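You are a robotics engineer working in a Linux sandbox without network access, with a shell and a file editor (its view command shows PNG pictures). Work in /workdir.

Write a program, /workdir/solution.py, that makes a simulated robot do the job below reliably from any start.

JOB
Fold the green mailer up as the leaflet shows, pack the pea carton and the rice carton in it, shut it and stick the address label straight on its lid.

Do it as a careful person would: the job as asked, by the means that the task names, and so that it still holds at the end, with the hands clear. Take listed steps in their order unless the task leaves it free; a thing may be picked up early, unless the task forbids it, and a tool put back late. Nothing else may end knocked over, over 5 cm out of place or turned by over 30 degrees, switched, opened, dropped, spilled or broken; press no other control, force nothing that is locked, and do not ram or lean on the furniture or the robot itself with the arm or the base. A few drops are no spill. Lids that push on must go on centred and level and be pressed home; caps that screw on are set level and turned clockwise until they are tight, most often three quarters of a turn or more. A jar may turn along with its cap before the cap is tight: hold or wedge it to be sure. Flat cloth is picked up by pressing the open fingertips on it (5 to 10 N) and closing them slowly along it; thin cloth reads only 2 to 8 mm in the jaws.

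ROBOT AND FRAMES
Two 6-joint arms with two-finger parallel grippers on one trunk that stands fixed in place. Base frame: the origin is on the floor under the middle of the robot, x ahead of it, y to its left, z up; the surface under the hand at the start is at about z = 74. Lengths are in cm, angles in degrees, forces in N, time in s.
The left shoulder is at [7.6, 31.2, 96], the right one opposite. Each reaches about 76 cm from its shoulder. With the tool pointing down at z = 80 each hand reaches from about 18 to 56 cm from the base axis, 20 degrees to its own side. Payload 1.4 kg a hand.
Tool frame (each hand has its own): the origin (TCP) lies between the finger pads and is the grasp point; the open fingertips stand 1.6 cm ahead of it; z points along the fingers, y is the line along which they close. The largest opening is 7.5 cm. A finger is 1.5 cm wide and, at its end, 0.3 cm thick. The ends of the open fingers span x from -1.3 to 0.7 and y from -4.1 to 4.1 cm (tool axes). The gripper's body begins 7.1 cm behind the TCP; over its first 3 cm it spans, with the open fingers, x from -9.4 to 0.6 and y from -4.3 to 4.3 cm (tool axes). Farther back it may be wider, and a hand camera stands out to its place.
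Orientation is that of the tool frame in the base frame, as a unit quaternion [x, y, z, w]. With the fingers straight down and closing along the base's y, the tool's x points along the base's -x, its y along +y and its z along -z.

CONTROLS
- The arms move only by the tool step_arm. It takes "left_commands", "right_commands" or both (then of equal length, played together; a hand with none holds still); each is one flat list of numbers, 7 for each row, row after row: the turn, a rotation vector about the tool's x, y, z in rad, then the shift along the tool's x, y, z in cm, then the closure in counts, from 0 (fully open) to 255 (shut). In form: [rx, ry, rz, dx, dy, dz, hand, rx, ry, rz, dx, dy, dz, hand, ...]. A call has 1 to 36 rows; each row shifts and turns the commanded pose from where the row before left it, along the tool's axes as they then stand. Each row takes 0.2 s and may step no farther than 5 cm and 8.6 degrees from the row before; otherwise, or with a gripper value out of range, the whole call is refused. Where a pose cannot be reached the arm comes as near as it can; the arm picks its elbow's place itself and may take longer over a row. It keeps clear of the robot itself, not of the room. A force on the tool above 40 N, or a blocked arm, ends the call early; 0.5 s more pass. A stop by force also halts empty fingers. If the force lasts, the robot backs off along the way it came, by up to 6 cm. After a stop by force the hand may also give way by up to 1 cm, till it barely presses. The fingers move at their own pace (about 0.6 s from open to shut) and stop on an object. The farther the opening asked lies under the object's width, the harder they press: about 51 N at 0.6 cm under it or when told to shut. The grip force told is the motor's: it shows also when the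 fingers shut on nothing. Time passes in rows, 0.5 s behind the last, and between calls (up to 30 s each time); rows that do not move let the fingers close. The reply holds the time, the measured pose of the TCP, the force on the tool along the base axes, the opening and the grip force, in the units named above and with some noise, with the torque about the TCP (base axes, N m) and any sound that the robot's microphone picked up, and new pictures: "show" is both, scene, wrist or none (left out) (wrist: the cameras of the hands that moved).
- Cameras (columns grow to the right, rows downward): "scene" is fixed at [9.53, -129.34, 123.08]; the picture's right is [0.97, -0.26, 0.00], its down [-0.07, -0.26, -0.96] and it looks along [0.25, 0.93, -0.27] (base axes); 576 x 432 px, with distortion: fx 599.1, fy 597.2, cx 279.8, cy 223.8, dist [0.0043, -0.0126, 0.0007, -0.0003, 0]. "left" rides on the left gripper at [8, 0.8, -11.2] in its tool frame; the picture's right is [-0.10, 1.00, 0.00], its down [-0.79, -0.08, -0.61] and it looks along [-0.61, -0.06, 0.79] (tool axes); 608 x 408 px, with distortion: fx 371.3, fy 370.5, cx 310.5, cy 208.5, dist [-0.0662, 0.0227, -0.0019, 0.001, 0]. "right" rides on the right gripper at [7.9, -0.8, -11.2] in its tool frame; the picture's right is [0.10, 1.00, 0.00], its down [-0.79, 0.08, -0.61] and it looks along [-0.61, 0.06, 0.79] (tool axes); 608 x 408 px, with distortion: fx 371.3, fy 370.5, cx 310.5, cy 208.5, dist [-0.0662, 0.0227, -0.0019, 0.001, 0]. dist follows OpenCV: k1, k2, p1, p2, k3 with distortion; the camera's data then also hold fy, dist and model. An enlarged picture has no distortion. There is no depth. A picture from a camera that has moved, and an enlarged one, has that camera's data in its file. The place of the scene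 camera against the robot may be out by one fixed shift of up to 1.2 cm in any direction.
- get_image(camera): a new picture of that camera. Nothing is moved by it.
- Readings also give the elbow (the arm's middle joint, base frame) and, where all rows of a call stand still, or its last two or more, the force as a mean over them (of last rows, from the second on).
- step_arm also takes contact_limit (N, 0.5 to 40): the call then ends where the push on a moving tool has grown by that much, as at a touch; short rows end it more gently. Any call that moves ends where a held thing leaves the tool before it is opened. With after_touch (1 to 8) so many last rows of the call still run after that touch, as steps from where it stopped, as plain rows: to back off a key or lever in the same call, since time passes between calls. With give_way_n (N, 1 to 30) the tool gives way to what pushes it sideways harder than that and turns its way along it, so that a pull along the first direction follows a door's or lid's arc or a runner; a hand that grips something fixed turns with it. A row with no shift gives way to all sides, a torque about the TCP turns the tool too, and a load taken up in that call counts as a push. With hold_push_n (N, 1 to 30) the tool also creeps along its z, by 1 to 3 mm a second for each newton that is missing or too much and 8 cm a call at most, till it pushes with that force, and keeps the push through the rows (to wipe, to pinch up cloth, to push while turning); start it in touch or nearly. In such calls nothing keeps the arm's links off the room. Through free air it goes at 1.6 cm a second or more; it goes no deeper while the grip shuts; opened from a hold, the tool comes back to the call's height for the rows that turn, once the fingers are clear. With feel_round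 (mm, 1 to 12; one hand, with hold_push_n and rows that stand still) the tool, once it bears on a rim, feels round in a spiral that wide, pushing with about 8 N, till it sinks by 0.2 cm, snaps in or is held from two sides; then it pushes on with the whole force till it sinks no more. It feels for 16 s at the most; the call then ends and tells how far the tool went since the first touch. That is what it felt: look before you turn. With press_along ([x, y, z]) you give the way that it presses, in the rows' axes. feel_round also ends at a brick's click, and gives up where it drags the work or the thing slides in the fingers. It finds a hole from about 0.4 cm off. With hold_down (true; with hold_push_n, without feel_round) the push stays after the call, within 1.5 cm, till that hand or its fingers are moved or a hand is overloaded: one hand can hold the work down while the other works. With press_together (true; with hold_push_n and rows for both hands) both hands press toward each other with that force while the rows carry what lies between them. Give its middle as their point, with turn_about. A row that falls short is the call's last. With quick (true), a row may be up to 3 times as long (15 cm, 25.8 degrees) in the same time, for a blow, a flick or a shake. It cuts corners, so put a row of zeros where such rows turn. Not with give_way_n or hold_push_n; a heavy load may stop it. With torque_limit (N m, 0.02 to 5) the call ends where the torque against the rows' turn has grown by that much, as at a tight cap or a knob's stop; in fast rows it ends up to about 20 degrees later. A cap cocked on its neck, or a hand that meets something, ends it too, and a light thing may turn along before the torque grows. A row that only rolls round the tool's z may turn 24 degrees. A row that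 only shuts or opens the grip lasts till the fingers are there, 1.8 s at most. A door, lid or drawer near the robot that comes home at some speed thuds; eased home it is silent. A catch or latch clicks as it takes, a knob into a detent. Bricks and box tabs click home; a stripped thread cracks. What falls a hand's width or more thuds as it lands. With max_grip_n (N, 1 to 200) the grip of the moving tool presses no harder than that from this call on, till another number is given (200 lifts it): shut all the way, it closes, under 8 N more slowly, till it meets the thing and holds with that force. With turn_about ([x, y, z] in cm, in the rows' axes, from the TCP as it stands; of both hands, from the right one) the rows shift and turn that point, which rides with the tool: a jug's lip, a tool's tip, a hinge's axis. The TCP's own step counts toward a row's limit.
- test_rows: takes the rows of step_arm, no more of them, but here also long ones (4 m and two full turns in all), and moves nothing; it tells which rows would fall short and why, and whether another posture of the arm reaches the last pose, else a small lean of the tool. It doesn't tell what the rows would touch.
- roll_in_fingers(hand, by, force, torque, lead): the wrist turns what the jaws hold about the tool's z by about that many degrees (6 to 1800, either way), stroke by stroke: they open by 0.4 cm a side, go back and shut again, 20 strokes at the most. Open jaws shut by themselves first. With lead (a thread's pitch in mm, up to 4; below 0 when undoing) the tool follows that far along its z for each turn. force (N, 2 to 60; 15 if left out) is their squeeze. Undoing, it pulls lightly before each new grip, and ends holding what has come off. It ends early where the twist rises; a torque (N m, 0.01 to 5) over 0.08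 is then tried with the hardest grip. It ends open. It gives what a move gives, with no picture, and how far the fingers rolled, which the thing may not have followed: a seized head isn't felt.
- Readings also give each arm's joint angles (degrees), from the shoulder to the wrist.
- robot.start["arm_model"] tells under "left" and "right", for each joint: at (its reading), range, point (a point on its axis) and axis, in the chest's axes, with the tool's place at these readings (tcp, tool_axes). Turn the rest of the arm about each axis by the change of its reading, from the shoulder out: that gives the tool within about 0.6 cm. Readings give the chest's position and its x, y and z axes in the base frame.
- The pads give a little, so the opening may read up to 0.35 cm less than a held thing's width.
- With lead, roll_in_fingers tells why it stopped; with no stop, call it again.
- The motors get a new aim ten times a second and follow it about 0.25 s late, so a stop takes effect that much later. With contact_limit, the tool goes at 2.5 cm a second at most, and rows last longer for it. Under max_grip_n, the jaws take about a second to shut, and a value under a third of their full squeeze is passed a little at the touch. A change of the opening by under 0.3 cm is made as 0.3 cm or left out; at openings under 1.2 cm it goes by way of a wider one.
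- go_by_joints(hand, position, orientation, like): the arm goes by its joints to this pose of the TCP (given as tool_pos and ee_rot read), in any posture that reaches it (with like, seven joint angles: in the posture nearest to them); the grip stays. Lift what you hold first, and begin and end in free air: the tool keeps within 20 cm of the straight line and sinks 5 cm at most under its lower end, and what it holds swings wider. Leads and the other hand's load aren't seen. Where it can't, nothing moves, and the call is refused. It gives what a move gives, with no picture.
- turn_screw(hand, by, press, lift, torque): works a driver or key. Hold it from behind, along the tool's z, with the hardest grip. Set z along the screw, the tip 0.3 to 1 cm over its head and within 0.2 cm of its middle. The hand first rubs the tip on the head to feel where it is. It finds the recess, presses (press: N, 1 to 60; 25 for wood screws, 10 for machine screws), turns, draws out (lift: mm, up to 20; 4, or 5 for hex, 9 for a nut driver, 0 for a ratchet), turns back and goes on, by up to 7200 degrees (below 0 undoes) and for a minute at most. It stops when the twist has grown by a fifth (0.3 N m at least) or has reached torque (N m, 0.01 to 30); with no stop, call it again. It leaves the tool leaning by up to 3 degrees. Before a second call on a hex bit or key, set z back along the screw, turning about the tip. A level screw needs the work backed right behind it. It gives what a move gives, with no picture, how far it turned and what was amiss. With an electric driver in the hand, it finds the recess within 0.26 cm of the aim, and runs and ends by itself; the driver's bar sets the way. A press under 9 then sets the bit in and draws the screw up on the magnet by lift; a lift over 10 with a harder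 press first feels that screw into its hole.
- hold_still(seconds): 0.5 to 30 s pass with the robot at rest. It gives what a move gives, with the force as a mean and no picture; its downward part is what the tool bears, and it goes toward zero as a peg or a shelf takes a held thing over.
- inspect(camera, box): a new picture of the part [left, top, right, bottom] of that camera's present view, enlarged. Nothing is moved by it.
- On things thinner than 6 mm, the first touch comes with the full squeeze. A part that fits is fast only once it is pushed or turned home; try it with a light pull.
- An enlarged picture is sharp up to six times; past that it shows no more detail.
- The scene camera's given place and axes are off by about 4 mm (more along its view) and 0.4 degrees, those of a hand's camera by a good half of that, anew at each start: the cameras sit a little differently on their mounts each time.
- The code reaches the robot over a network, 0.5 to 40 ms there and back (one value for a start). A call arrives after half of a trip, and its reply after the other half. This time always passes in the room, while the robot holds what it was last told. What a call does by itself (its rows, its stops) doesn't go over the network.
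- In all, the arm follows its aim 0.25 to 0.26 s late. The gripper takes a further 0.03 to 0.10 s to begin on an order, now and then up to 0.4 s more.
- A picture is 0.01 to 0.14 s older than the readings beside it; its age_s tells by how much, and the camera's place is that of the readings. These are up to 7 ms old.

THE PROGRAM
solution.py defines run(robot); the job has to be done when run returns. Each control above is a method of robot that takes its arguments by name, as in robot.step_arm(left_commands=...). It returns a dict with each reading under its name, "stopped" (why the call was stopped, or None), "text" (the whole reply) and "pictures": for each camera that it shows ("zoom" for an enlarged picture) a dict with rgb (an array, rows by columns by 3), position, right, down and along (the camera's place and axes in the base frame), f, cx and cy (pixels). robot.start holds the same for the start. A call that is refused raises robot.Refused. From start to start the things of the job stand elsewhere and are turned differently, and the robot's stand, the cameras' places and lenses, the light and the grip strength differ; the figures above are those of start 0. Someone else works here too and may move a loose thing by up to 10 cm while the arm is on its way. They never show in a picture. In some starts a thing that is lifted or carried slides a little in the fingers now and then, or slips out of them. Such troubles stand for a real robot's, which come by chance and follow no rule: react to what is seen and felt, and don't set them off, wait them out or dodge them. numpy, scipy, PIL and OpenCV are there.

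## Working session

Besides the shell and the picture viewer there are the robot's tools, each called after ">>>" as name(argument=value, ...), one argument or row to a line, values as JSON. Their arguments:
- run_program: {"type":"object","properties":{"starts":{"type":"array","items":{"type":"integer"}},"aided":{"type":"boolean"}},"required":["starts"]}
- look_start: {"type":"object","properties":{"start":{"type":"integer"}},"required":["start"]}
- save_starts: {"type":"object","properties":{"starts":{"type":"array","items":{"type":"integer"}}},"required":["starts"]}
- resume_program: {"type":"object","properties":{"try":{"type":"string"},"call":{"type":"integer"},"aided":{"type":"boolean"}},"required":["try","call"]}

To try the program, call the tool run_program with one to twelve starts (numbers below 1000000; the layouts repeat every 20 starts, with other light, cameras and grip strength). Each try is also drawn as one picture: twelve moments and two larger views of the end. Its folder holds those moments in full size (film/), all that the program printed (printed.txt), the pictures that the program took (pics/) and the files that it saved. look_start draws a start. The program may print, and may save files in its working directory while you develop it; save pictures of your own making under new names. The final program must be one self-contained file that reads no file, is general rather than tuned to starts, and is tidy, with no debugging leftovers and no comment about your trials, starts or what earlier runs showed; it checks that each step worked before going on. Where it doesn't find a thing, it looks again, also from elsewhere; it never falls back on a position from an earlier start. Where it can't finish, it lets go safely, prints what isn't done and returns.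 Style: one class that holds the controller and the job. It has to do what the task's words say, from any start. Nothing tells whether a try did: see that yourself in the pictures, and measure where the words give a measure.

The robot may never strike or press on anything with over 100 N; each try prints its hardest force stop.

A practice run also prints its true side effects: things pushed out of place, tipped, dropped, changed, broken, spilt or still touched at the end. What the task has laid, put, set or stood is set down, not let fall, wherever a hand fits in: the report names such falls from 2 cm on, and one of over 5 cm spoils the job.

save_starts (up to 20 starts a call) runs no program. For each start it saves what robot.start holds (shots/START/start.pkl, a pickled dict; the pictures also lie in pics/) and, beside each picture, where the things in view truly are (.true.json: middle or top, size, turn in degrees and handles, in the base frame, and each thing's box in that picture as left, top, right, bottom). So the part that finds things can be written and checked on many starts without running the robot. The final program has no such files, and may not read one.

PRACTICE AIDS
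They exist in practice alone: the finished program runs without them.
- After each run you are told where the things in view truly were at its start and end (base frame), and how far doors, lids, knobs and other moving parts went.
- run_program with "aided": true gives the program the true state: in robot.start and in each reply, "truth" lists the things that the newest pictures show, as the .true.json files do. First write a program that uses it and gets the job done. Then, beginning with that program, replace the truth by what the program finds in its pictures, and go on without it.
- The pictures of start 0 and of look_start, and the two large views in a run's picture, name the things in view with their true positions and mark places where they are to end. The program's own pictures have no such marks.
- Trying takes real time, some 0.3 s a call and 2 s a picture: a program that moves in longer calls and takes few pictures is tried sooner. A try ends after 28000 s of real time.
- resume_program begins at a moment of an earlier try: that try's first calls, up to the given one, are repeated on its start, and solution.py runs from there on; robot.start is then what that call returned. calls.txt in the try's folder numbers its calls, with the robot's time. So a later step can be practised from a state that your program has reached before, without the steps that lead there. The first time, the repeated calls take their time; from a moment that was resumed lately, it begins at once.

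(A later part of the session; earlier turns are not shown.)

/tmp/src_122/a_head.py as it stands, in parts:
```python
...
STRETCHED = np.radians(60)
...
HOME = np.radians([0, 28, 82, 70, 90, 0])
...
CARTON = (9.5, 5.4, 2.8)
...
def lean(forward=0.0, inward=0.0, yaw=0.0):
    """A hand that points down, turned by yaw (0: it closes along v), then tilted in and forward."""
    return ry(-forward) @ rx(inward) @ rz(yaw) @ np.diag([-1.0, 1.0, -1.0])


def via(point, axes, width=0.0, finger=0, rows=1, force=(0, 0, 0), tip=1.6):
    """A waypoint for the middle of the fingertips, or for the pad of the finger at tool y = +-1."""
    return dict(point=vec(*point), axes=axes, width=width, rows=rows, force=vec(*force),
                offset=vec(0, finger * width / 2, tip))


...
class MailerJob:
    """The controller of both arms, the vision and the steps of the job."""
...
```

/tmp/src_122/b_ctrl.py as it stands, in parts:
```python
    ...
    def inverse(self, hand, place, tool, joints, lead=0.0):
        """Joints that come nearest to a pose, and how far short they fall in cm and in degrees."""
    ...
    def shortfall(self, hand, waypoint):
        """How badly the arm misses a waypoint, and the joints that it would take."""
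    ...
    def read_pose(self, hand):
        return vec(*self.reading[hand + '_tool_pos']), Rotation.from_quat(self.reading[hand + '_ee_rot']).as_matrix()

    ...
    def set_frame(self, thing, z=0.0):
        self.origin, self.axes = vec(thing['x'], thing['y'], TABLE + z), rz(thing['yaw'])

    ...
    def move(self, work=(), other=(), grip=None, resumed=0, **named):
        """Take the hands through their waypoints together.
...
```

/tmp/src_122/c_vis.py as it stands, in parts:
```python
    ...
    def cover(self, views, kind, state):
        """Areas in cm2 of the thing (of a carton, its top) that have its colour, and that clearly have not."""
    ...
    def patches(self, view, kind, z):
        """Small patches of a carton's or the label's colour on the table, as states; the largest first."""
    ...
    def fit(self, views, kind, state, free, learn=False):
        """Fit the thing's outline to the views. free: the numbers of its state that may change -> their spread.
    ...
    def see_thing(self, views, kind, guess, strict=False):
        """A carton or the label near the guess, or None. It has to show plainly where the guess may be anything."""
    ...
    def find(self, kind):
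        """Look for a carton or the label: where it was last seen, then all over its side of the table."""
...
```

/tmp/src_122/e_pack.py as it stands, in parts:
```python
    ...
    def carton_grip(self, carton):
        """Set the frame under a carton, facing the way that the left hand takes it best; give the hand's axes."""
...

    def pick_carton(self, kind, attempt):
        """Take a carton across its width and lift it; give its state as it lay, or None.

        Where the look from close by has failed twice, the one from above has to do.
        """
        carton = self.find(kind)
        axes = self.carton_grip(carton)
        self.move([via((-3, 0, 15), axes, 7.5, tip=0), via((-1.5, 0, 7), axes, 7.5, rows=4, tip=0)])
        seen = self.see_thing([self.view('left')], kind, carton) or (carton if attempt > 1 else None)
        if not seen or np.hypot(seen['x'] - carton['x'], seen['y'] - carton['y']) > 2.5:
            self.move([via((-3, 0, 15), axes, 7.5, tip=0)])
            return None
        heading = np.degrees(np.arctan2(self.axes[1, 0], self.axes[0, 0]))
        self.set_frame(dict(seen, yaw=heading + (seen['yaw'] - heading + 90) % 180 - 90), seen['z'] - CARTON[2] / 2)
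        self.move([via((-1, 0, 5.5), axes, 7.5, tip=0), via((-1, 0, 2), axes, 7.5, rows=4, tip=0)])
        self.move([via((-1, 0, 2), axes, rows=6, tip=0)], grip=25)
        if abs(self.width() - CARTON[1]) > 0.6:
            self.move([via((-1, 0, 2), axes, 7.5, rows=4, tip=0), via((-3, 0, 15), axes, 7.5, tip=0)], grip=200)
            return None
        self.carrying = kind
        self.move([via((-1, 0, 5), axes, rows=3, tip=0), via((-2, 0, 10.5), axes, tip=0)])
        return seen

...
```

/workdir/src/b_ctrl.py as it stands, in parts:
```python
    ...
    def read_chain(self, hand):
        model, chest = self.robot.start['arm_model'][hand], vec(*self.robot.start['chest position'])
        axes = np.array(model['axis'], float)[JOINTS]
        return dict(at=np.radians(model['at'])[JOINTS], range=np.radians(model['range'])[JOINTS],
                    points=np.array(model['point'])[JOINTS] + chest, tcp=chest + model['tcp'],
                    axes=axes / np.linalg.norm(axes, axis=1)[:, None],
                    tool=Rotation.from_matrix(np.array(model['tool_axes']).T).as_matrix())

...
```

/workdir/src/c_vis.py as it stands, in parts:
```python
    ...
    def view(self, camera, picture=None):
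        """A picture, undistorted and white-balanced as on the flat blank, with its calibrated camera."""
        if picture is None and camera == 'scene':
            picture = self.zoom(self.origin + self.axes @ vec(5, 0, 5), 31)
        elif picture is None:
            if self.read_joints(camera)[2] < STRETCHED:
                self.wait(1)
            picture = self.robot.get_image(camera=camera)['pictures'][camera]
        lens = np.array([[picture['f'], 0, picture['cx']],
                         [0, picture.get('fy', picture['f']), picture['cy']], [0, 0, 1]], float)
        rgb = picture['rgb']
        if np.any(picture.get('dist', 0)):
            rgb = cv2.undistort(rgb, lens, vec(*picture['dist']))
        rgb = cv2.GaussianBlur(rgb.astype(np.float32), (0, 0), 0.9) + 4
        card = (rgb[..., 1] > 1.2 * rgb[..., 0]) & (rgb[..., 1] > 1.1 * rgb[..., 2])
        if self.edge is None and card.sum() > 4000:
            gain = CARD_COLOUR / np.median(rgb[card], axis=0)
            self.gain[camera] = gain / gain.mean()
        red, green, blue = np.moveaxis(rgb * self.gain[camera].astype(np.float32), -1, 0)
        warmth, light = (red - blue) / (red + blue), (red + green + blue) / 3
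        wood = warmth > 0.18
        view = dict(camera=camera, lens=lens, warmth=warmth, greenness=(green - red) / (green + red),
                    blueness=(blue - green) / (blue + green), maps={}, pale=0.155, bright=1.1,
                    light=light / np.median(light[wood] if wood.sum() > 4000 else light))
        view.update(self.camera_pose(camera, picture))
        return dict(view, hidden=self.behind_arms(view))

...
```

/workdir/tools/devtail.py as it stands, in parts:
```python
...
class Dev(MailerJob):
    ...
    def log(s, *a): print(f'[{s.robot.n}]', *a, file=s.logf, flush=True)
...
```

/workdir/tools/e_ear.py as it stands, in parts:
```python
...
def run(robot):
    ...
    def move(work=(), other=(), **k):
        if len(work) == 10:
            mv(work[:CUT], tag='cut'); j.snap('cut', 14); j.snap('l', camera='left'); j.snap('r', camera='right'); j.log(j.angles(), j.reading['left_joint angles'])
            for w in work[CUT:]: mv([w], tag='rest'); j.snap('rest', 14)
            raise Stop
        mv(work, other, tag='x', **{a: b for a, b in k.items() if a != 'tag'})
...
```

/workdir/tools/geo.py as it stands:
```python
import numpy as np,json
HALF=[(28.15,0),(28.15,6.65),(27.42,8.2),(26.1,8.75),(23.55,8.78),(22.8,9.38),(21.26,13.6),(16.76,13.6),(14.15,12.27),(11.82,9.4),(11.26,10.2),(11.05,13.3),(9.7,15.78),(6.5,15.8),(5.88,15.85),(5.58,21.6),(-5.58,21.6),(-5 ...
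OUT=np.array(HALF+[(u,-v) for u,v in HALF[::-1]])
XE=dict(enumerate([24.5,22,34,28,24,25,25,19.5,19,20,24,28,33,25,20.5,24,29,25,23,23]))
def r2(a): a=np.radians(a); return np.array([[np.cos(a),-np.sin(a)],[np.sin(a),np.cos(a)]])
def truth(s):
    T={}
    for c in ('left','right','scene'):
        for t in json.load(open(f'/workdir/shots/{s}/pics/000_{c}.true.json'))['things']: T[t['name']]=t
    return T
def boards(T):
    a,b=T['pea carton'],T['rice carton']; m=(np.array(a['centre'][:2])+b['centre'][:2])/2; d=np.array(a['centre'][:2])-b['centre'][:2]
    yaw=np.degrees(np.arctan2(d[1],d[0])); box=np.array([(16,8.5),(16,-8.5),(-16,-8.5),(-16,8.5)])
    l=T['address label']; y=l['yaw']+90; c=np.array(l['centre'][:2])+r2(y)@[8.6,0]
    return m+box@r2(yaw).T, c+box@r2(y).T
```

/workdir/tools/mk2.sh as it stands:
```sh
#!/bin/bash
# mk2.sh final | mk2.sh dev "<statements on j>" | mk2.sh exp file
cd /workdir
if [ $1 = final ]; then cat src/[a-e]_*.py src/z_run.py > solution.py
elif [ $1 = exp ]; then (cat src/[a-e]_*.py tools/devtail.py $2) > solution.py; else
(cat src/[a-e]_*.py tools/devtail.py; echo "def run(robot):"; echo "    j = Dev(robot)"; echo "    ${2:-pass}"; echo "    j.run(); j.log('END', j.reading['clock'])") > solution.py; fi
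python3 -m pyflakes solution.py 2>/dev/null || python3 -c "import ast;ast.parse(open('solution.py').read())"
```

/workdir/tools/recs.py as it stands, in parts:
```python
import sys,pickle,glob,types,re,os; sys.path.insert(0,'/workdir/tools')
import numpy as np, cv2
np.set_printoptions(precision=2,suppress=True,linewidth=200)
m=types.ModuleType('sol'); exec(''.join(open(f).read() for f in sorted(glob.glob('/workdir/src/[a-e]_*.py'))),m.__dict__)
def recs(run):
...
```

```bash
cd /workdir; python3 - <<'E'
import sys; sys.path.insert(0,'/workdir/tools')
from ed import sub
s=open('src/e_pack.py').read()
a=s.index('    def pick_carton'); b=s.index("        self.move([via((-1, 0, 5.5), axes")
new='''    def come_over(self, kind, carton, axes, attempt):
        """Bring the hand over a carton and correct the frame by a look from close by; give whether it is there.

        Where that look has failed twice, the one from above has to do.
        """
        self.move([via((-3, 0, 15), axes, 7.5, tip=0), via((-1.5, 0, 7), axes, 7.5, rows=4, tip=0)])
        seen = self.see_thing([self.view('left')], kind, carton) or (carton if attempt > 1 else None)
        if not seen or np.hypot(seen['x'] - carton['x'], seen['y'] - carton['y']) > 2.5:
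            self.move([via((-3, 0, 15), axes, 7.5, tip=0)])
            return False
        heading = np.degrees(np.arctan2(self.axes[1, 0], self.axes[0, 0]))
        self.set_frame(dict(seen, yaw=heading + (seen['yaw'] - carton['yaw'] + 90) % 180 - 90),
                       seen['z'] - CARTON[2] / 2)
        return True

    def draw_nearer(self, kind, carton, attempt):
        """Hook the fingertips behind a carton that lies crosswise at the end of the reach, and slide it nearer.

        Gives the carton's state after that.
        """
        self.carton_grip(carton)
        elbow = self.shortfall('left', via((-1, 0, 2), lean(30), tip=0))[1][2]
        way = self.origin - self.chain['left']['points'][0]
        bearing = np.degrees(np.arctan2(way[1], way[0]))
        askew = (carton['yaw'] - bearing) % 180 - 90
        if elbow > STRETCHED or abs(askew) > 45:
            return carton
        self.set_frame(dict(carton, yaw=bearing + askew), carton['z'] - CARTON[2] / 2)
        if self.come_over(kind, carton, lean(30), attempt):
            self.move([via((u, 0, z), lean(35), 5, rows=rows) for u, z, rows in (
                (6.2, 6, 3), (6.2, 1.3, 4), (-3.3, 1.3, 12), (-2, 1.8, 2), (-2.5, 9, 3))])
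            self.found[kind] = dict(carton, **dict(zip('xy', self.origin - 8 * self.axes[:, 0])))
        return self.find(kind)

    def pick_carton(self, kind, attempt):
        """Take a carton across its width and lift it; give whether it is in the jaws."""
        carton = self.draw_nearer(kind, self.find(kind), attempt)
        axes = self.carton_grip(carton)
        if not self.come_over(kind, carton, axes, attempt):
            return False
'''
s=s[:a]+new+s[b:]
s=s.replace("""via((-3, 0, 15), axes, 7.5, tip=0)], grip=200)
            return None""","""via((-3, 0, 15), axes, 7.5, tip=0)], grip=200)
            return False""").replace("""via((-2, 0, 10.5), axes, tip=0)])
        return seen""","""via((-2, 0, 10.5), axes, tip=0)])
        return True""")
open('src/e_pack.py','w').write(s)
E
sed -n 1,70p src/e_pack.py | tail -22
cat > /tmp/off302.py <<'E'
import sys,pickle,glob,types,json,cv2; sys.path.insert(0,'/workdir/tools')
import numpy as np
from scipy.spatial.transform import Rotation
m=types.ModuleType('sol'); exec(''.join(open(f).read() for f in sorted(glob.glob('/workdir/src/[a-e]_*.py'))),m.__dict__)
st=pickle.load(open('/workdir/shots/2/start.pkl','rb')); j=m.MailerJob(types.SimpleNamespace(start=st)); d='/workdir/runs/122_start302/pics/'
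def pic(n,c='left'):
    p=json.load(open(f'{d}{n:03d}_{c}.json')); p['rgb']=cv2.imread(f'{d}{n:03d}_{c}.png')[...,::-1].copy(); return p
p0=st['pictures']['left']; P0,R0=j.read_pose('left'); A0=np.array([p0['right'],p0['down'],p0['along']]).T
print(sorted(glob.glob(d+'*left.png'))[:3], list(pic(312)))
def view(n):
    p=pic(n); A=np.array([p['right'],p['down'],p['along']]).T; R=Rotation.from_matrix(A@A0.T@R0).as_matrix(); P=np.array(p['position'])-R@R0.T@(np.array(p0['position'])-P0)
    q=m.HOME.copy()
    for _ in range(6): q,a,b=j.inverse('left',P,R,q)
    j.reading=dict(st,left_tool_pos=P,left_ee_rot=Rotation.from_matrix(R).as_quat(),**{'left_joint angles':np.insert(np.degrees(q),2,0)})
    return j.view('left',p),P,np.degrees(q)
view(int(sorted(glob.glob(d+'*left.png'))[1][-12:-9])); j.edge=33
for n in (312,332,353,374,395,315,336,356,377,398):
    v,P,q=view(n); ps=j.patches(v,'rice',2.3); g=ps[0] if ps else dict(x=62.4,y=22,z=2.3,yaw=-89); s=j.see_thing([v],'rice',g)
    print(n,P.round(1),q.round(0),'patch',{k:round(float(x),1) for k,x in g.items()},'fit',s and {k:round(float(x),1) for k,x in s.items()})
E
python3 /tmp/off302.py
```

```text
            self.found[kind] = dict(carton, **dict(zip('xy', self.origin - 8 * self.axes[:, 0])))
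        return self.find(kind)

    def pick_carton(self, kind, attempt):
        """Take a carton across its width and lift it; give whether it is in the jaws."""
        carton = self.draw_nearer(kind, self.find(kind), attempt)
        axes = self.carton_grip(carton)
        if not self.come_over(kind, carton, axes, attempt):
            return False
        self.move([via((-1, 0, 5.5), axes, 7.5, tip=0), via((-1, 0, 2), axes, 7.5, rows=4, tip=0)])
        self.move([via((-1, 0, 2), axes, rows=6, tip=0)], grip=25)
        if abs(self.width() - CARTON[1]) > 0.6:
            self.move([via((-1, 0, 2), axes, 7.5, rows=4, tip=0), via((-3, 0, 15), axes, 7.5, tip=0)], grip=200)
            return False
        self.carrying = kind
        self.move([via((-1, 0, 5), axes, rows=3, tip=0), via((-2, 0, 10.5), axes, tip=0)])
        return True

    def carton_in_hand(self, kind):
        """How far along the fingers' plane the carried carton lies from where it was taken: shift and pitch."""
        middle = self.origin + self.axes @ MIRROR @ (self.tip() + (1, 0, -0.6))
        guess = dict(x=middle[0], y=middle[1], z=middle[2] - TABLE, yaw=self.mailer['yaw'])
['/workdir/runs/122_start302/pics/000_left.png', '/workdir/runs/122_start302/pics/005_left.png', '/workdir/runs/122_start302/pics/009_left.png'] ['position', 'right', 'down', 'along', 'f', 'cx', 'cy', 'fy', 'dist', 'model', 'age_s', 'rgb']
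312 [47.2 22.4 97.4] [11. 37. 56. 78. 94. 10.] patch {'x': 60.4, 'y': 23.4, 'z': 2.3, 'yaw': 90.0} fit None
332 [47.1 22.7 97.2] [10. 36. 58. 77. 94. 10.] patch {'x': 63.0, 'y': 22.7, 'z': 2.3, 'yaw': 84.6} fit None
353 [50.2 22.  97.6] [11. 47. 38. 86. 93.  9.] patch {'x': 62.6, 'y': 22.5, 'z': 2.3, 'yaw': 84.8} fit None
374 [49.2 21.8 97.4] [11. 44. 44. 83. 93. 10.] patch {'x': 61.3, 'y': 22.5, 'z': 2.3, 'yaw': 85.9} fit None
395 [48.  21.7 97.3] [11. 40. 51. 80. 93. 10.] patch {'x': 62.0, 'y': 23.1, 'z': 2.3, 'yaw': 90.0} fit None
315 [62.2 23.9 80.9] [  2.  67.  42.  59.  62. -88.] patch {'x': 62.5, 'y': 22.4, 'z': 2.3, 'yaw': 90.0} fit {'x': 62.7, 'y': 21.0, 'z': 2.3, 'yaw': 90.0}
336 [65.7 23.  81.4] [  3.  73.  30.  59.  61. -90.] patch {'x': 65.9, 'y': 21.9, 'z': 2.3, 'yaw': 90.0} fit {'x': 66.0, 'y': 20.4, 'z': 2.3, 'yaw': 86.4}
356 [64.9 22.7 81. ] [  3.  73.  29.  61.  61. -91.] patch {'x': 65.2, 'y': 21.6, 'z': 2.3, 'yaw': 86.4} fit {'x': 65.3, 'y': 20.2, 'z': 2.3, 'yaw': 86.4}
377 [63.4 22.7 80.2] [  3.  74.  28.  66.  61. -92.] patch {'x': 64.0, 'y': 21.5, 'z': 2.3, 'yaw': 90.0} fit {'x': 63.8, 'y': 20.2, 'z': 2.3, 'yaw': 85.6}
398 [64.5 23.3 81.4] [  2.  73.  28.  64.  61. -90.] patch {'x': 64.6, 'y': 22.1, 'z': 2.3, 'yaw': 90.0} fit {'x': 64.6, 'y': 20.8, 'z': 2.3, 'yaw': 88.3}
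```

```bash
cd /workdir; cat >> /tmp/off302.py <<'E'
for n in (312,332,353):
    v,P,q=view(n); g=j.patches(v,'rice',2.3)[0]; s,d,a=j.fit([v],'rice',g,dict(x=3,y=3,yaw=15,z=.1)); print(n,{k:round(float(x),1) for k,x in s.items()},d,a,j.cover([v],'rice',s))
print(j.gain)
E
python3 /tmp/off302.py | tail -4; for k in 2 12 16; do (python3 tools/dry2.py $k 2>&1 | grep -i "pack\|draw\|come\|error\|Traceback\|Not fin" | cut -c1-200 > /tmp/dry$k.txt) & done; wait; tail -n 30 /tmp/dry2.txt /tmp/dry12.txt /tmp/dry16.txt
cat > tools/x_far.py <<'E'
class Far(Dev):
    def steps(s):
        a = super().steps(); return [a[0], a[8], a[9]]
def run(robot):
    j = Far(robot); j.TRIES = 3; j.TRACE = {'pack'}
    j.run(); j.log('END', j.reading['clock'])
E
tools/mk2.sh exp tools/x_far.py
```

```text
356 [64.9 22.7 81. ] [  3.  73.  29.  61.  61. -91.] patch {'x': 65.2, 'y': 21.6, 'z': 2.3, 'yaw': 86.4} fit {'x': 65.3, 'y': 20.2, 'z': 2.3, 'yaw': 86.4}
377 [63.4 22.7 80.2] [  3.  74.  28.  66.  61. -92.] patch {'x': 64.0, 'y': 21.5, 'z': 2.3, 'yaw': 90.0} fit {'x': 63.8, 'y': 20.2, 'z': 2.3, 'yaw': 85.6}
398 [64.5 23.3 81.4] [  2.  73.  28.  64.  61. -90.] patch {'x': 64.6, 'y': 22.1, 'z': 2.3, 'yaw': 90.0} fit {'x': 64.6, 'y': 20.8, 'z': 2.3, 'yaw': 88.3}
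312 {'x': 62.7, 'y': 22.8, 'z': 2.3, 'yaw': 89.3} {'x': np.float64(0.5158198456959502), 'y': np.float64(0.9142012169495507), 'yaw': np.float64(3.12525438036876), 'z': np.float64(0.09939816360203634)} 94 [23.98900616 17.24928995]
==> /tmp/dry2.txt <==

==> /tmp/dry12.txt <==

==> /tmp/dry16.txt <==
 pack r/come_over:1376 left turn -5.1 deg
Traceback (most recent call last):
  File "/tmp/off302.py", line 21, in <module>
    v,P,q=view(n); g=j.patches(v,'rice',2.3)[0]; s,d,a=j.fit([v],'rice',g,dict(x=3,y=3,yaw=15,z=.1)); print(n,{k:round(float(x),1) for k,x in s.items()},d,a,j.cover([v],'rice',s))
          ~~~~^^^
  File "/tmp/off302.py", line 11, in view
    p=pic(n); A=np.array([p['right'],p['down'],p['along']]).T; R=Rotation.from_matrix(A@A0.T@R0).as_matrix(); P=np.array(p['position'])-R@R0.T@(np.array(p0['position'])-P0)
  File "/tmp/off302.py", line 7, in pic
    p=json.load(open(f'{d}{n:03d}_{c}.json')); p['rgb']=cv2.imread(f'{d}{n:03d}_{c}.png')[...,::-1].copy(); return p
                ~~~~^^^^^^^^^^^^^^^^^^^^^^^^
FileNotFoundError: [Errno 2] No such file or directory: "{'x': np.float64(0.5158198456959502), 'y': np.float64(0.9142012169495507), 'yaw': np.float64(3.12525438036876), 'z': np.float64(0.09939816360203634)}332_left.json"
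```

```bash
cd /workdir; python3 tools/dry2.py 12 2>&1 | tail -15 | cut -c1-200; f=$(ls -t /tmp/dry*/log.txt /tmp/log.txt log.txt tools/log.txt 2>/dev/null | head -1); echo $f; grep -n "draw_nearer\|come_over\|pick_carton" $f | cut -c1-160
```

```text
 fold_side l/square_front:1256 touch 1.1 body-body
FAILED shut_lid 0 307
t 743 at 42.0 -3.0
/tmp/dry12/log.txt
```

>>> run_program(
  starts=[302,322,342,362,312,332,352,372,316,336],
  aided=true,
)

```text
start 302: the program ran to its end; ended at 159 s after 125 calls; force stops 1, the hardest at 40 N; side effects: none; picture: runs/123_start302/film.png
truly, at the start (base frame, cm): green mailer middle [48.4, -8.8, 74.1], turned -129.0 degrees; pea carton middle [51.5, 21.0, 76.3], turned -82.0 degrees; green mailer inside top [48.7, -9.1, 74.3], turned -129.0 degrees; rice carton middle [62.4, 22.0, 76.3], turned -89.0 degrees; address label middle [46.7, -54.3, 82.4], turned -76.0 degrees; green mailer right front ear middle [33.6, -13.2, 74.1], turned to -0.0 degrees (shut 90.0, open 0.0); green mailer right wall top middle [38.2, -21.2, 74.1], turned to 0.0 degrees (shut 90.0, open 0.0); green mailer right inner wall middle [36.4, -23.5, 74.1], turned to 0.0 degrees (shut 90.0, open 0.0); green mailer right outer wall middle [40.1, -18.9, 74.1], turned to 0.0 degrees (shut 90.0, open 0.0); green mailer front wall middle [41.6, -3.3, 74.1], turned to 0.0 degrees (shut 90.0, open 0.0); green mailer right back ear middle [47.0, -24.2, 74.1], turned to 0.0 degrees (shut 90.0, open 0.0); green mailer back wall middle [55.2, -14.4, 74.1], turned to -0.0 degrees (shut 90.0, open 0.0); green mailer right lid wing middle [55.0, -28.6, 74.1], turned to 0.0 degrees (shut 90.0, open 0.0); green mailer left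 front ear middle [49.7, 6.5, 74.1], turned to -0.0 degrees (shut 90.0, open 0.0); green mailer left outer wall middle [56.6, 1.2, 74.1], turned to 0.0 degrees (shut 90.0, open 0.0); green mailer lid middle [61.9, -19.9, 74.1], turned to 0.0 degrees (shut 90.0, open 0.0)
truly, at the end (base frame, cm): green mailer middle [43.5, -10.2, 74.1], turned -93.0 degrees; pea carton middle [43.4, -14.0, 75.7], turned -4.0 degrees; green mailer inside top [43.9, -10.2, 74.3], turned -93.0 degrees; rice carton middle [43.6, -6.0, 75.7], turned -4.0 degrees; address label middle [46.7, -54.3, 82.4], turned -76.0 degrees; green mailer left inner wall middle [44.6, 8.7, 74.2], turned to 0.3 degrees (shut 90.0, open 0.0); green mailer left wall top middle [44.4, 5.8, 74.2], turned to -0.3 degrees (shut 90.0, open 0.0); green mailer right inner wall middle [42.5, -29.1, 74.2], turned to 0.1 degrees (shut 90.0, open 0.0); green mailer right wall top middle [42.6, -26.2, 74.2], turned to -0.1 degrees (shut 90.0, open 0.0); green mailer left outer wall middle [44.3, 2.8, 74.2], turned to 0.0 degrees (shut 90.0, open 0.0); green mailer left front ear middle [35.6, 3.0, 74.2], turned to 0.1 degrees (shut 90.0, open 0.0); green mailer right outer wall middle [42.8, -23.2, 74.2], turned to 0.2 degrees (shut 90.0, open 0.0); green mailer right front ear middle [34.1, -22.4, 74.2], turned to 0.0 degrees (shut 90.0, open 0.0); green mailer left back ear middle [52.9, 2.0, 74.2], turned to 0.1 degrees (shut 90.0, open 0.0); green mailer right back ear middle [51.5, -23.4, 74.2], turned to 0.1 degrees (shut 90.0, open 0.0); green mailer front wall middle [34.8, -9.7, 74.2], turned to 0.2 degrees (shut 90.0, open 0.0)
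truly, parts that move: green mailer right front ear turns from 90 (shut) to 0 (open) degrees: -0 at the start, -0 to -0 on the way, 0 at the end; green mailer right wall top turns from 90 (shut) to 0 (open) degrees: 0 at the start, -0.2 to 0 on the way, -0.1 at the end; green mailer right inner wall turns from 90 (shut) to 0 (open) degrees: 0 at the start, 0 to 0.2 on the way, 0.1 at the end; green mailer right outer wall turns from 90 (shut) to 0 (open) degrees: 0 at the start, 0 to 0.2 on the way, 0.2 at the end; green mailer front wall turns from 90 (shut) to 0 (open) degrees: 0 at the start, 0 to 0.2 on the way, 0.2 at the end; green mailer right back ear turns from 90 (shut) to 0 (open) degrees: 0 at the start, 0 to 0.1 on the way, 0.1 at the end; green mailer back wall turns from 90 (shut) to 0 (open) degrees: -0 at the start, -0 to -0 on the way, 0 at the end; green mailer right lid wing turns from 90 (shut) to 0 (open) degrees: 0 at the start, 0 to 0 on the way, 0 at the end
FAILED place_blank 0 61

start 322: the program ran to its end; ended at 154 s after 120 calls; force stops 0; side effects: none; picture: runs/123_start322/film.png
truly, at the start (base frame, cm): green mailer middle [48.4, -8.8, 74.1], turned -129.0 degrees; pea carton middle [51.5, 21.0, 76.3], turned -82.0 degrees; green mailer inside top [48.7, -9.1, 74.3], turned -129.0 degrees; rice carton middle [62.4, 22.0, 76.3], turned -89.0 degrees; address label middle [46.7, -54.3, 82.4], turned -76.0 degrees; green mailer right inner wall middle [36.4, -23.5, 74.1], turned to 0.0 degrees (shut 90.0, open 0.0); green mailer right wall top middle [38.2, -21.2, 74.1], turned to 0.0 degrees (shut 90.0, open 0.0); green mailer right outer wall middle [40.1, -18.9, 74.1], turned to 0.0 degrees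 (shut 90.0, open 0.0); green mailer right front ear middle [33.6, -13.2, 74.1], turned to -0.0 degrees (shut 90.0, open 0.0); green mailer right back ear middle [47.0, -24.2, 74.1], turned to 0.0 degrees (shut 90.0, open 0.0); green mailer front wall middle [41.6, -3.3, 74.1], turned to 0.0 degrees (shut 90.0, open 0.0); green mailer back wall middle [55.2, -14.4, 74.1], turned to -0.0 degrees (shut 90.0, open 0.0); green mailer right lid wing middle [55.0, -28.6, 74.1], turned to 0.0 degrees (shut 90.0, open 0.0); green mailer lid middle [61.9, -19.9, 74.1], turned to 0.0 degrees (shut 90.0, open 0.0); green mailer left front ear middle [49.7, 6.5, 74.1], turned to -0.0 degrees (shut 90.0, open 0.0); green mailer left outer wall middle [56.6, 1.2, 74.1], turned to 0.0 degrees (shut 90.0, open 0.0)
truly, at the end (base frame, cm): green mailer middle [44.6, -10.1, 74.1], turned -92.0 degrees; pea carton middle [44.6, -13.7, 75.7], turned -3.0 degrees; green mailer inside top [45.0, -10.2, 74.3], turned -92.0 degrees; rice carton middle [44.8, -5.6, 75.7], turned -3.0 degrees; address label middle [46.7, -54.3, 82.4], turned -76.0 degrees; green mailer right inner wall middle [43.8, -29.0, 74.2], turned to 0.1 degrees (shut 90.0, open 0.0); green mailer left inner wall middle [45.4, 8.8, 74.2], turned to 0.2 degrees (shut 90.0, open 0.0); green mailer right wall top middle [44.0, -26.1, 74.2], turned to -0.1 degrees (shut 90.0, open 0.0); green mailer left wall top middle [45.2, 5.8, 74.2], turned to -0.2 degrees (shut 90.0, open 0.0); green mailer right outer wall middle [44.1, -23.1, 74.2], turned to 0.5 degrees (shut 90.0, open 0.0); green mailer left outer wall middle [45.1, 2.9, 74.2], turned to 0.1 degrees (shut 90.0, open 0.0); green mailer right front ear middle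 [35.4, -22.5, 74.2], turned to 0.0 degrees (shut 90.0, open 0.0); green mailer left front ear middle [36.4, 2.9, 74.2], turned to 0.0 degrees (shut 90.0, open 0.0); green mailer right back ear middle [52.8, -23.2, 74.2], turned to 0.0 degrees (shut 90.0, open 0.0); green mailer left back ear middle [53.8, 2.2, 74.2], turned to 0.0 degrees (shut 90.0, open 0.0); green mailer front wall middle [35.8, -9.8, 74.2], turned to 0.1 degrees (shut 90.0, open 0.0)
truly, parts that move: green mailer right inner wall turns from 90 (shut) to 0 (open) degrees: 0 at the start, 0 to 0.3 on the way, 0.1 at the end; green mailer right wall top turns from 90 (shut) to 0 (open) degrees: 0 at the start, -0.2 to 0 on the way, -0.1 at the end; green mailer right outer wall turns from 90 (shut) to 0 (open) degrees: 0 at the start, 0 to 0.5 on the way, 0.5 at the end; green mailer right front ear turns from 90 (shut) to 0 (open) degrees: -0 at the start, -0 to -0 on the way, 0 at the end; green mailer right back ear turns from 90 (shut) to 0 (open) degrees: 0 at the start, 0 to 0 on the way, 0 at the end; green mailer front wall turns from 90 (shut) to 0 (open) degrees: 0 at the start, 0 to 0.1 on the way, 0.1 at the end; green mailer back wall turns from 90 (shut) to 0 (open) degrees: -0 at the start, -0 to -0 on the way, 0 at the end; green mailer right lid wing turns from 90 (shut) to 0 (open) degrees: 0 at the start, 0 to 0 on the way, 0 at the end
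FAILED place_blank 0 58

start 342: the program ran to its end; ended at 168 s after 134 calls; force stops 0; side effects: none; picture: runs/123_start342/film.png
truly, at the start (base frame, cm): green mailer middle [48.4, -8.8, 74.1], turned -129.0 degrees; pea carton middle [51.5, 21.0, 76.3], turned -82.0 degrees; green mailer inside top [48.7, -9.1, 74.3], turned -129.0 degrees; rice carton middle [62.4, 22.0, 76.3], turned -89.0 degrees; address label middle [46.7, -54.3, 82.4], turned -76.0 degrees; green mailer right front ear middle [33.6, -13.2, 74.1], turned to -0.0 degrees (shut 90.0, open 0.0); green mailer right wall top middle [38.2, -21.2, 74.1], turned to 0.0 degrees (shut 90.0, open 0.0); green mailer right inner wall middle [36.4, -23.5, 74.1], turned to 0.0 degrees (shut 90.0, open 0.0); green mailer right outer wall middle [40.1, -18.9, 74.1], turned to 0.0 degrees (shut 90.0, open 0.0); green mailer front wall middle [41.6, -3.3, 74.1], turned to 0.0 degrees (shut 90.0, open 0.0); green mailer right back ear middle [47.0, -24.2, 74.1], turned to 0.0 degrees (shut 90.0, open 0.0); green mailer back wall middle [55.2, -14.4, 74.1], turned to -0.0 degrees (shut 90.0, open 0.0); green mailer right lid wing middle [55.0, -28.6, 74.1], turned to 0.0 degrees (shut 90.0, open 0.0); green mailer left front ear middle [49.7, 6.5, 74.1], turned to -0.0 degrees (shut 90.0, open 0.0); green mailer left outer wall middle [56.6, 1.2, 74.1], turned to 0.0 degrees (shut 90.0, open 0.0); green mailer lid middle [61.9, -19.9, 74.1], turned to 0.0 degrees (shut 90.0, open 0.0)
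truly, at the end (base frame, cm): green mailer middle [43.5, -10.3, 74.1], turned -91.0 degrees; pea carton middle [43.3, -13.9, 75.7], turned -1.0 degrees; green mailer inside top [43.9, -10.3, 74.3], turned -91.0 degrees; rice carton middle [43.6, -5.8, 75.7], turned -2.0 degrees; address label middle [46.7, -54.3, 82.4], turned -76.0 degrees; green mailer left inner wall middle [43.9, 8.6, 74.2], turned to 0.1 degrees (shut 90.0, open 0.0); green mailer left wall top middle [43.8, 5.7, 74.2], turned to -0.1 degrees (shut 90.0, open 0.0); green mailer right inner wall middle [43.2, -29.2, 74.2], turned to 0.2 degrees (shut 90.0, open 0.0); green mailer right wall top middle [43.2, -26.3, 74.2], turned to -0.2 degrees (shut 90.0, open 0.0); green mailer left outer wall middle [43.8, 2.7, 74.2], turned to 0.1 degrees (shut 90.0, open 0.0); green mailer right outer wall middle [43.3, -23.3, 74.2], turned to 0.1 degrees (shut 90.0, open 0.0); green mailer left front ear middle [35.1, 2.6, 74.2], turned to 0.1 degrees (shut 90.0, open 0.0); green mailer right front ear middle [34.6, -22.8, 74.2], turned to 0.1 degrees (shut 90.0, open 0.0); green mailer left back ear middle [52.4, 2.2, 74.2], turned to 0.0 degrees (shut 90.0, open 0.0); green mailer right back ear middle [52.0, -23.2, 74.2], turned to 0.0 degrees (shut 90.0, open 0.0); green mailer front wall middle [34.7, -10.1, 74.2], turned to 0.1 degrees (shut 90.0, open 0.0)
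truly, parts that move: green mailer right front ear turns from 90 (shut) to 0 (open) degrees: -0 at the start, -0 to 0.1 on the way, 0.1 at the end; green mailer right wall top turns from 90 (shut) to 0 (open) degrees: 0 at the start, -0.2 to 0 on the way, -0.2 at the end; green mailer right inner wall turns from 90 (shut) to 0 (open) degrees: 0 at the start, 0 to 0.2 on the way, 0.2 at the end; green mailer right outer wall turns from 90 (shut) to 0 (open) degrees: 0 at the start, 0 to 0.1 on the way, 0.1 at the end; green mailer front wall turns from 90 (shut) to 0 (open) degrees: 0 at the start, 0 to 0.2 on the way, 0.1 at the end; green mailer right back ear turns from 90 (shut) to 0 (open) degrees: 0 at the start, 0 to 0 on the way, 0 at the end; green mailer back wall turns from 90 (shut) to 0 (open) degrees: -0 at the start, -0 to -0 on the way, 0 at the end; green mailer right lid wing turns from 90 (shut) to 0 (open) degrees: 0 at the start, 0 to 0 on the way, 0 at the end
FAILED place_blank 0 57
FAILED place_blank 1 71

start 362: the program ran to its end; ended at 159 s after 125 calls; force stops 0; side effects: none; picture: runs/123_start362/film.png
truly, at the start (base frame, cm): green mailer middle [48.4, -8.8, 74.1], turned -129.0 degrees; pea carton middle [51.5, 21.0, 76.3], turned -82.0 degrees; green mailer inside top [48.7, -9.1, 74.3], turned -129.0 degrees; rice carton middle [62.4, 22.0, 76.3], turned -89.0 degrees; address label middle [46.7, -54.3, 82.4], turned -76.0 degrees; green mailer right front ear middle [33.6, -13.2, 74.1], turned to -0.0 degrees (shut 90.0, open 0.0); green mailer right inner wall middle [36.4, -23.5, 74.1], turned to 0.0 degrees (shut 90.0, open 0.0); green mailer right wall top middle [38.2, -21.2, 74.1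], turned to 0.0 degrees (shut 90.0, open 0.0); green mailer right outer wall middle [40.1, -18.9, 74.1], turned to 0.0 degrees (shut 90.0, open 0.0); green mailer front wall middle [41.6, -3.3, 74.1], turned to 0.0 degrees (shut 90.0, open 0.0); green mailer right back ear middle [47.0, -24.2, 74.1], turned to 0.0 degrees (shut 90.0, open 0.0); green mailer back wall middle [55.2, -14.4, 74.1], turned to -0.0 degrees (shut 90.0, open 0.0); green mailer right lid wing middle [55.0, -28.6, 74.1], turned to 0.0 degrees (shut 90.0, open 0.0); green mailer left front ear middle [49.7, 6.5, 74.1], turned to -0.0 degrees (shut 90.0, open 0.0); green mailer left outer wall middle [56.6, 1.2, 74.1], turned to 0.0 degrees (shut 90.0, open 0.0); green mailer lid middle [61.9, -19.9, 74.1], turned to 0.0 degrees (shut 90.0, open 0.0)
truly, at the end (base frame, cm): green mailer middle [44.2, -9.9, 74.1], turned -93.0 degrees; pea carton middle [44.0, -13.4, 75.7], turned -3.0 degrees; green mailer inside top [44.6, -9.9, 74.3], turned -93.0 degrees; rice carton middle [44.3, -5.5, 75.7], turned -4.0 degrees; address label middle [46.7, -54.3, 82.4], turned -76.0 degrees; green mailer right inner wall middle [43.3, -28.8, 74.2], turned to 0.2 degrees (shut 90.0, open 0.0); green mailer left inner wall middle [45.2, 9.0, 74.2], turned to 0.3 degrees (shut 90.0, open 0.0); green mailer right wall top middle [43.4, -25.9, 74.2], turned to -0.2 degrees (shut 90.0, open 0.0); green mailer left wall top middle [45.1, 6.0, 74.2], turned to -0.2 degrees (shut 90.0, open 0.0); green mailer right outer wall middle [43.6, -22.9, 74.2], turned to 0.1 degrees (shut 90.0, open 0.0); green mailer left outer wall middle [44.9, 3.1, 74.2], turned to 0.0 degrees (shut 90.0, open 0.0); green mailer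 right front ear middle [34.9, -22.2, 74.2], turned to 0.0 degrees (shut 90.0, open 0.0); green mailer left front ear middle [36.2, 3.2, 74.2], turned to 0.1 degrees (shut 90.0, open 0.0); green mailer left back ear middle [53.6, 2.3, 74.2], turned to 0.1 degrees (shut 90.0, open 0.0); green mailer right back ear middle [52.2, -23.1, 74.2], turned to 0.0 degrees (shut 90.0, open 0.0); green mailer front wall middle [35.5, -9.5, 74.2], turned to 0.2 degrees (shut 90.0, open 0.0)
truly, parts that move: green mailer right front ear turns from 90 (shut) to 0 (open) degrees: -0 at the start, -0 to -0 on the way, 0 at the end; green mailer right inner wall turns from 90 (shut) to 0 (open) degrees: 0 at the start, 0 to 0.2 on the way, 0.2 at the end; green mailer right wall top turns from 90 (shut) to 0 (open) degrees: 0 at the start, -0.2 to 0 on the way, -0.2 at the end; green mailer right outer wall turns from 90 (shut) to 0 (open) degrees: 0 at the start, 0 to 0.1 on the way, 0.1 at the end; green mailer front wall turns from 90 (shut) to 0 (open) degrees: 0 at the start, 0 to 0.2 on the way, 0.2 at the end; green mailer right back ear turns from 90 (shut) to 0 (open) degrees: 0 at the start, 0 to 0 on the way, 0 at the end; green mailer back wall turns from 90 (shut) to 0 (open) degrees: -0 at the start, -0 to -0 on the way, 0 at the end; green mailer right lid wing turns from 90 (shut) to 0 (open) degrees: 0 at the start, 0 to 0 on the way, 0 at the end
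FAILED place_blank 0 58

start 312: the program ran to its end; ended at 129 s after 99 calls; force stops 0; side effects: none; picture: runs/123_start312/film.png
truly, at the start (base frame, cm): green mailer middle [47.8, -8.0, 74.1], turned -114.0 degrees; pea carton middle [52.0, 28.8, 76.3], turned -85.0 degrees; green mailer inside top [48.2, -8.2, 74.3], turned -114.0 degrees; rice carton middle [63.0, 29.1, 76.3], turned -92.0 degrees; address label middle [48.2, -39.6, 82.4], turned -85.0 degrees; green mailer right front ear middle [34.8, -16.1, 74.1], turned to -0.0 degrees (shut 90.0, open 0.0); green mailer right outer wall middle [42.6, -19.9, 74.1], turned to 0.0 degrees (shut 90.0, open 0.0); green mailer right wall top middle [41.4, -22.6, 74.1], turned to 0.0 degrees (shut 90.0, open 0.0); green mailer right inner wall middle [40.2, -25.3, 74.1], turned to 0.0 degrees (shut 90.0, open 0.0); green mailer front wall middle [39.8, -4.5, 74.1], turned to 0.0 degrees (shut 90.0, open 0.0); green mailer right back ear middle [50.6, -23.1, 74.1], turned to 0.0 degrees (shut 90.0, open 0.0); green mailer back wall middle [55.9, -11.6, 74.1], turned to -0.0 degrees (shut 90.0, open 0.0); green mailer left front ear middle [45.0, 7.1, 74.1], turned to -0.0 degrees (shut 90.0, open 0.0); label feeder middle [51.8, -39.3, 78.6], turned -85.0 degrees; green mailer left outer wall middle [53.1, 3.9, 74.1], turned to 0.0 degrees (shut 90.0, open 0.0); green mailer right lid wing middle [59.5, -25.3, 74.1], turned to 0.0 degrees (shut 90.0, open 0.0)
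truly, at the end (base frame, cm): green mailer middle [43.7, -5.0, 74.1], turned -93.0 degrees; pea carton middle [43.5, -8.7, 75.7], turned -4.0 degrees; green mailer inside top [44.1, -5.0, 74.3], turned -93.0 degrees; rice carton middle [43.7, -0.6, 75.7], turned 176.0 degrees; address label middle [48.2, -39.6, 82.4], turned -85.0 degrees; green mailer right inner wall middle [42.7, -23.9, 74.2], turned to 0.2 degrees (shut 90.0, open 0.0); green mailer left inner wall middle [44.6, 13.9, 74.2], turned to 0.2 degrees (shut 90.0, open 0.0); green mailer right wall top middle [42.8, -20.9, 74.2], turned to -0.2 degrees (shut 90.0, open 0.0); green mailer left wall top middle [44.5, 11.0, 74.2], turned to -0.2 degrees (shut 90.0, open 0.0); green mailer right outer wall middle [43.0, -18.0, 74.2], turned to 0.1 degrees (shut 90.0, open 0.0); green mailer left outer wall middle [44.3, 8.0, 74.2], turned to 0.0 degrees (shut 90.0, open 0.0); green mailer right front ear middle [34.3, -17.2, 74.2], turned to 0.1 degrees (shut 90.0, open 0.0); green mailer left front ear middle [35.7, 8.2, 74.2], turned to 0.0 degrees (shut 90.0, open 0.0); green mailer right back ear middle [51.7, -18.1, 74.2], turned to 0.0 degrees (shut 90.0, open 0.0); green mailer left back ear middle [53.0, 7.3, 74.2], turned to 0.0 degrees (shut 90.0, open 0.0); label feeder middle [51.8, -39.3, 78.6], turned -85.0 degrees
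truly, parts that move: green mailer right front ear turns from 90 (shut) to 0 (open) degrees: -0 at the start, -0 to 0.1 on the way, 0.1 at the end; green mailer right outer wall turns from 90 (shut) to 0 (open) degrees: 0 at the start, 0 to 0.1 on the way, 0.1 at the end; green mailer right wall top turns from 90 (shut) to 0 (open) degrees: 0 at the start, -0.2 to 0 on the way, -0.2 at the end; green mailer right inner wall turns from 90 (shut) to 0 (open) degrees: 0 at the start, 0 to 0.2 on the way, 0.2 at the end; green mailer front wall turns from 90 (shut) to 0 (open) degrees: 0 at the start, 0 to 0.2 on the way, 0.2 at the end; green mailer right back ear turns from 90 (shut) to 0 (open) degrees: 0 at the start, 0 to 0 on the way, 0 at the end; green mailer back wall turns from 90 (shut) to 0 (open) degrees: -0 at the start, -0 to -0 on the way, 0 at the end; green mailer left front ear turns from 90 (shut) to 0 (open) degrees: -0 at the start, -0 to -0 on the way, 0 at the end

start 332: the program ran to its end; ended at 138 s after 111 calls; force stops 0; side effects: none; picture: runs/123_start332/film.png
truly, at the start (base frame, cm): green mailer middle [47.8, -8.0, 74.1], turned -114.0 degrees; pea carton middle [52.0, 28.8, 76.3], turned -85.0 degrees; green mailer inside top [48.2, -8.2, 74.3], turned -114.0 degrees; rice carton middle [63.0, 29.1, 76.3], turned -92.0 degrees; address label middle [48.2, -39.6, 82.4], turned -85.0 degrees; green mailer right front ear middle [34.8, -16.1, 74.1], turned to -0.0 degrees (shut 90.0, open 0.0); green mailer right wall top middle [41.4, -22.6, 74.1], turned to 0.0 degrees (shut 90.0, open 0.0); green mailer right outer wall middle [42.6, -19.9, 74.1], turned to 0.0 degrees (shut 90.0, open 0.0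); green mailer right inner wall middle [40.2, -25.3, 74.1], turned to 0.0 degrees (shut 90.0, open 0.0); green mailer front wall middle [39.8, -4.5, 74.1], turned to 0.0 degrees (shut 90.0, open 0.0); green mailer right back ear middle [50.6, -23.1, 74.1], turned to 0.0 degrees (shut 90.0, open 0.0); green mailer back wall middle [55.9, -11.6, 74.1], turned to -0.0 degrees (shut 90.0, open 0.0); label feeder middle [51.8, -39.3, 78.6], turned -85.0 degrees; green mailer right lid wing middle [59.5, -25.3, 74.1], turned to 0.0 degrees (shut 90.0, open 0.0); green mailer left front ear middle [45.0, 7.1, 74.1], turned to -0.0 degrees (shut 90.0, open 0.0); green mailer lid middle [63.8, -15.1, 74.1], turned to -0.0 degrees (shut 90.0, open 0.0)
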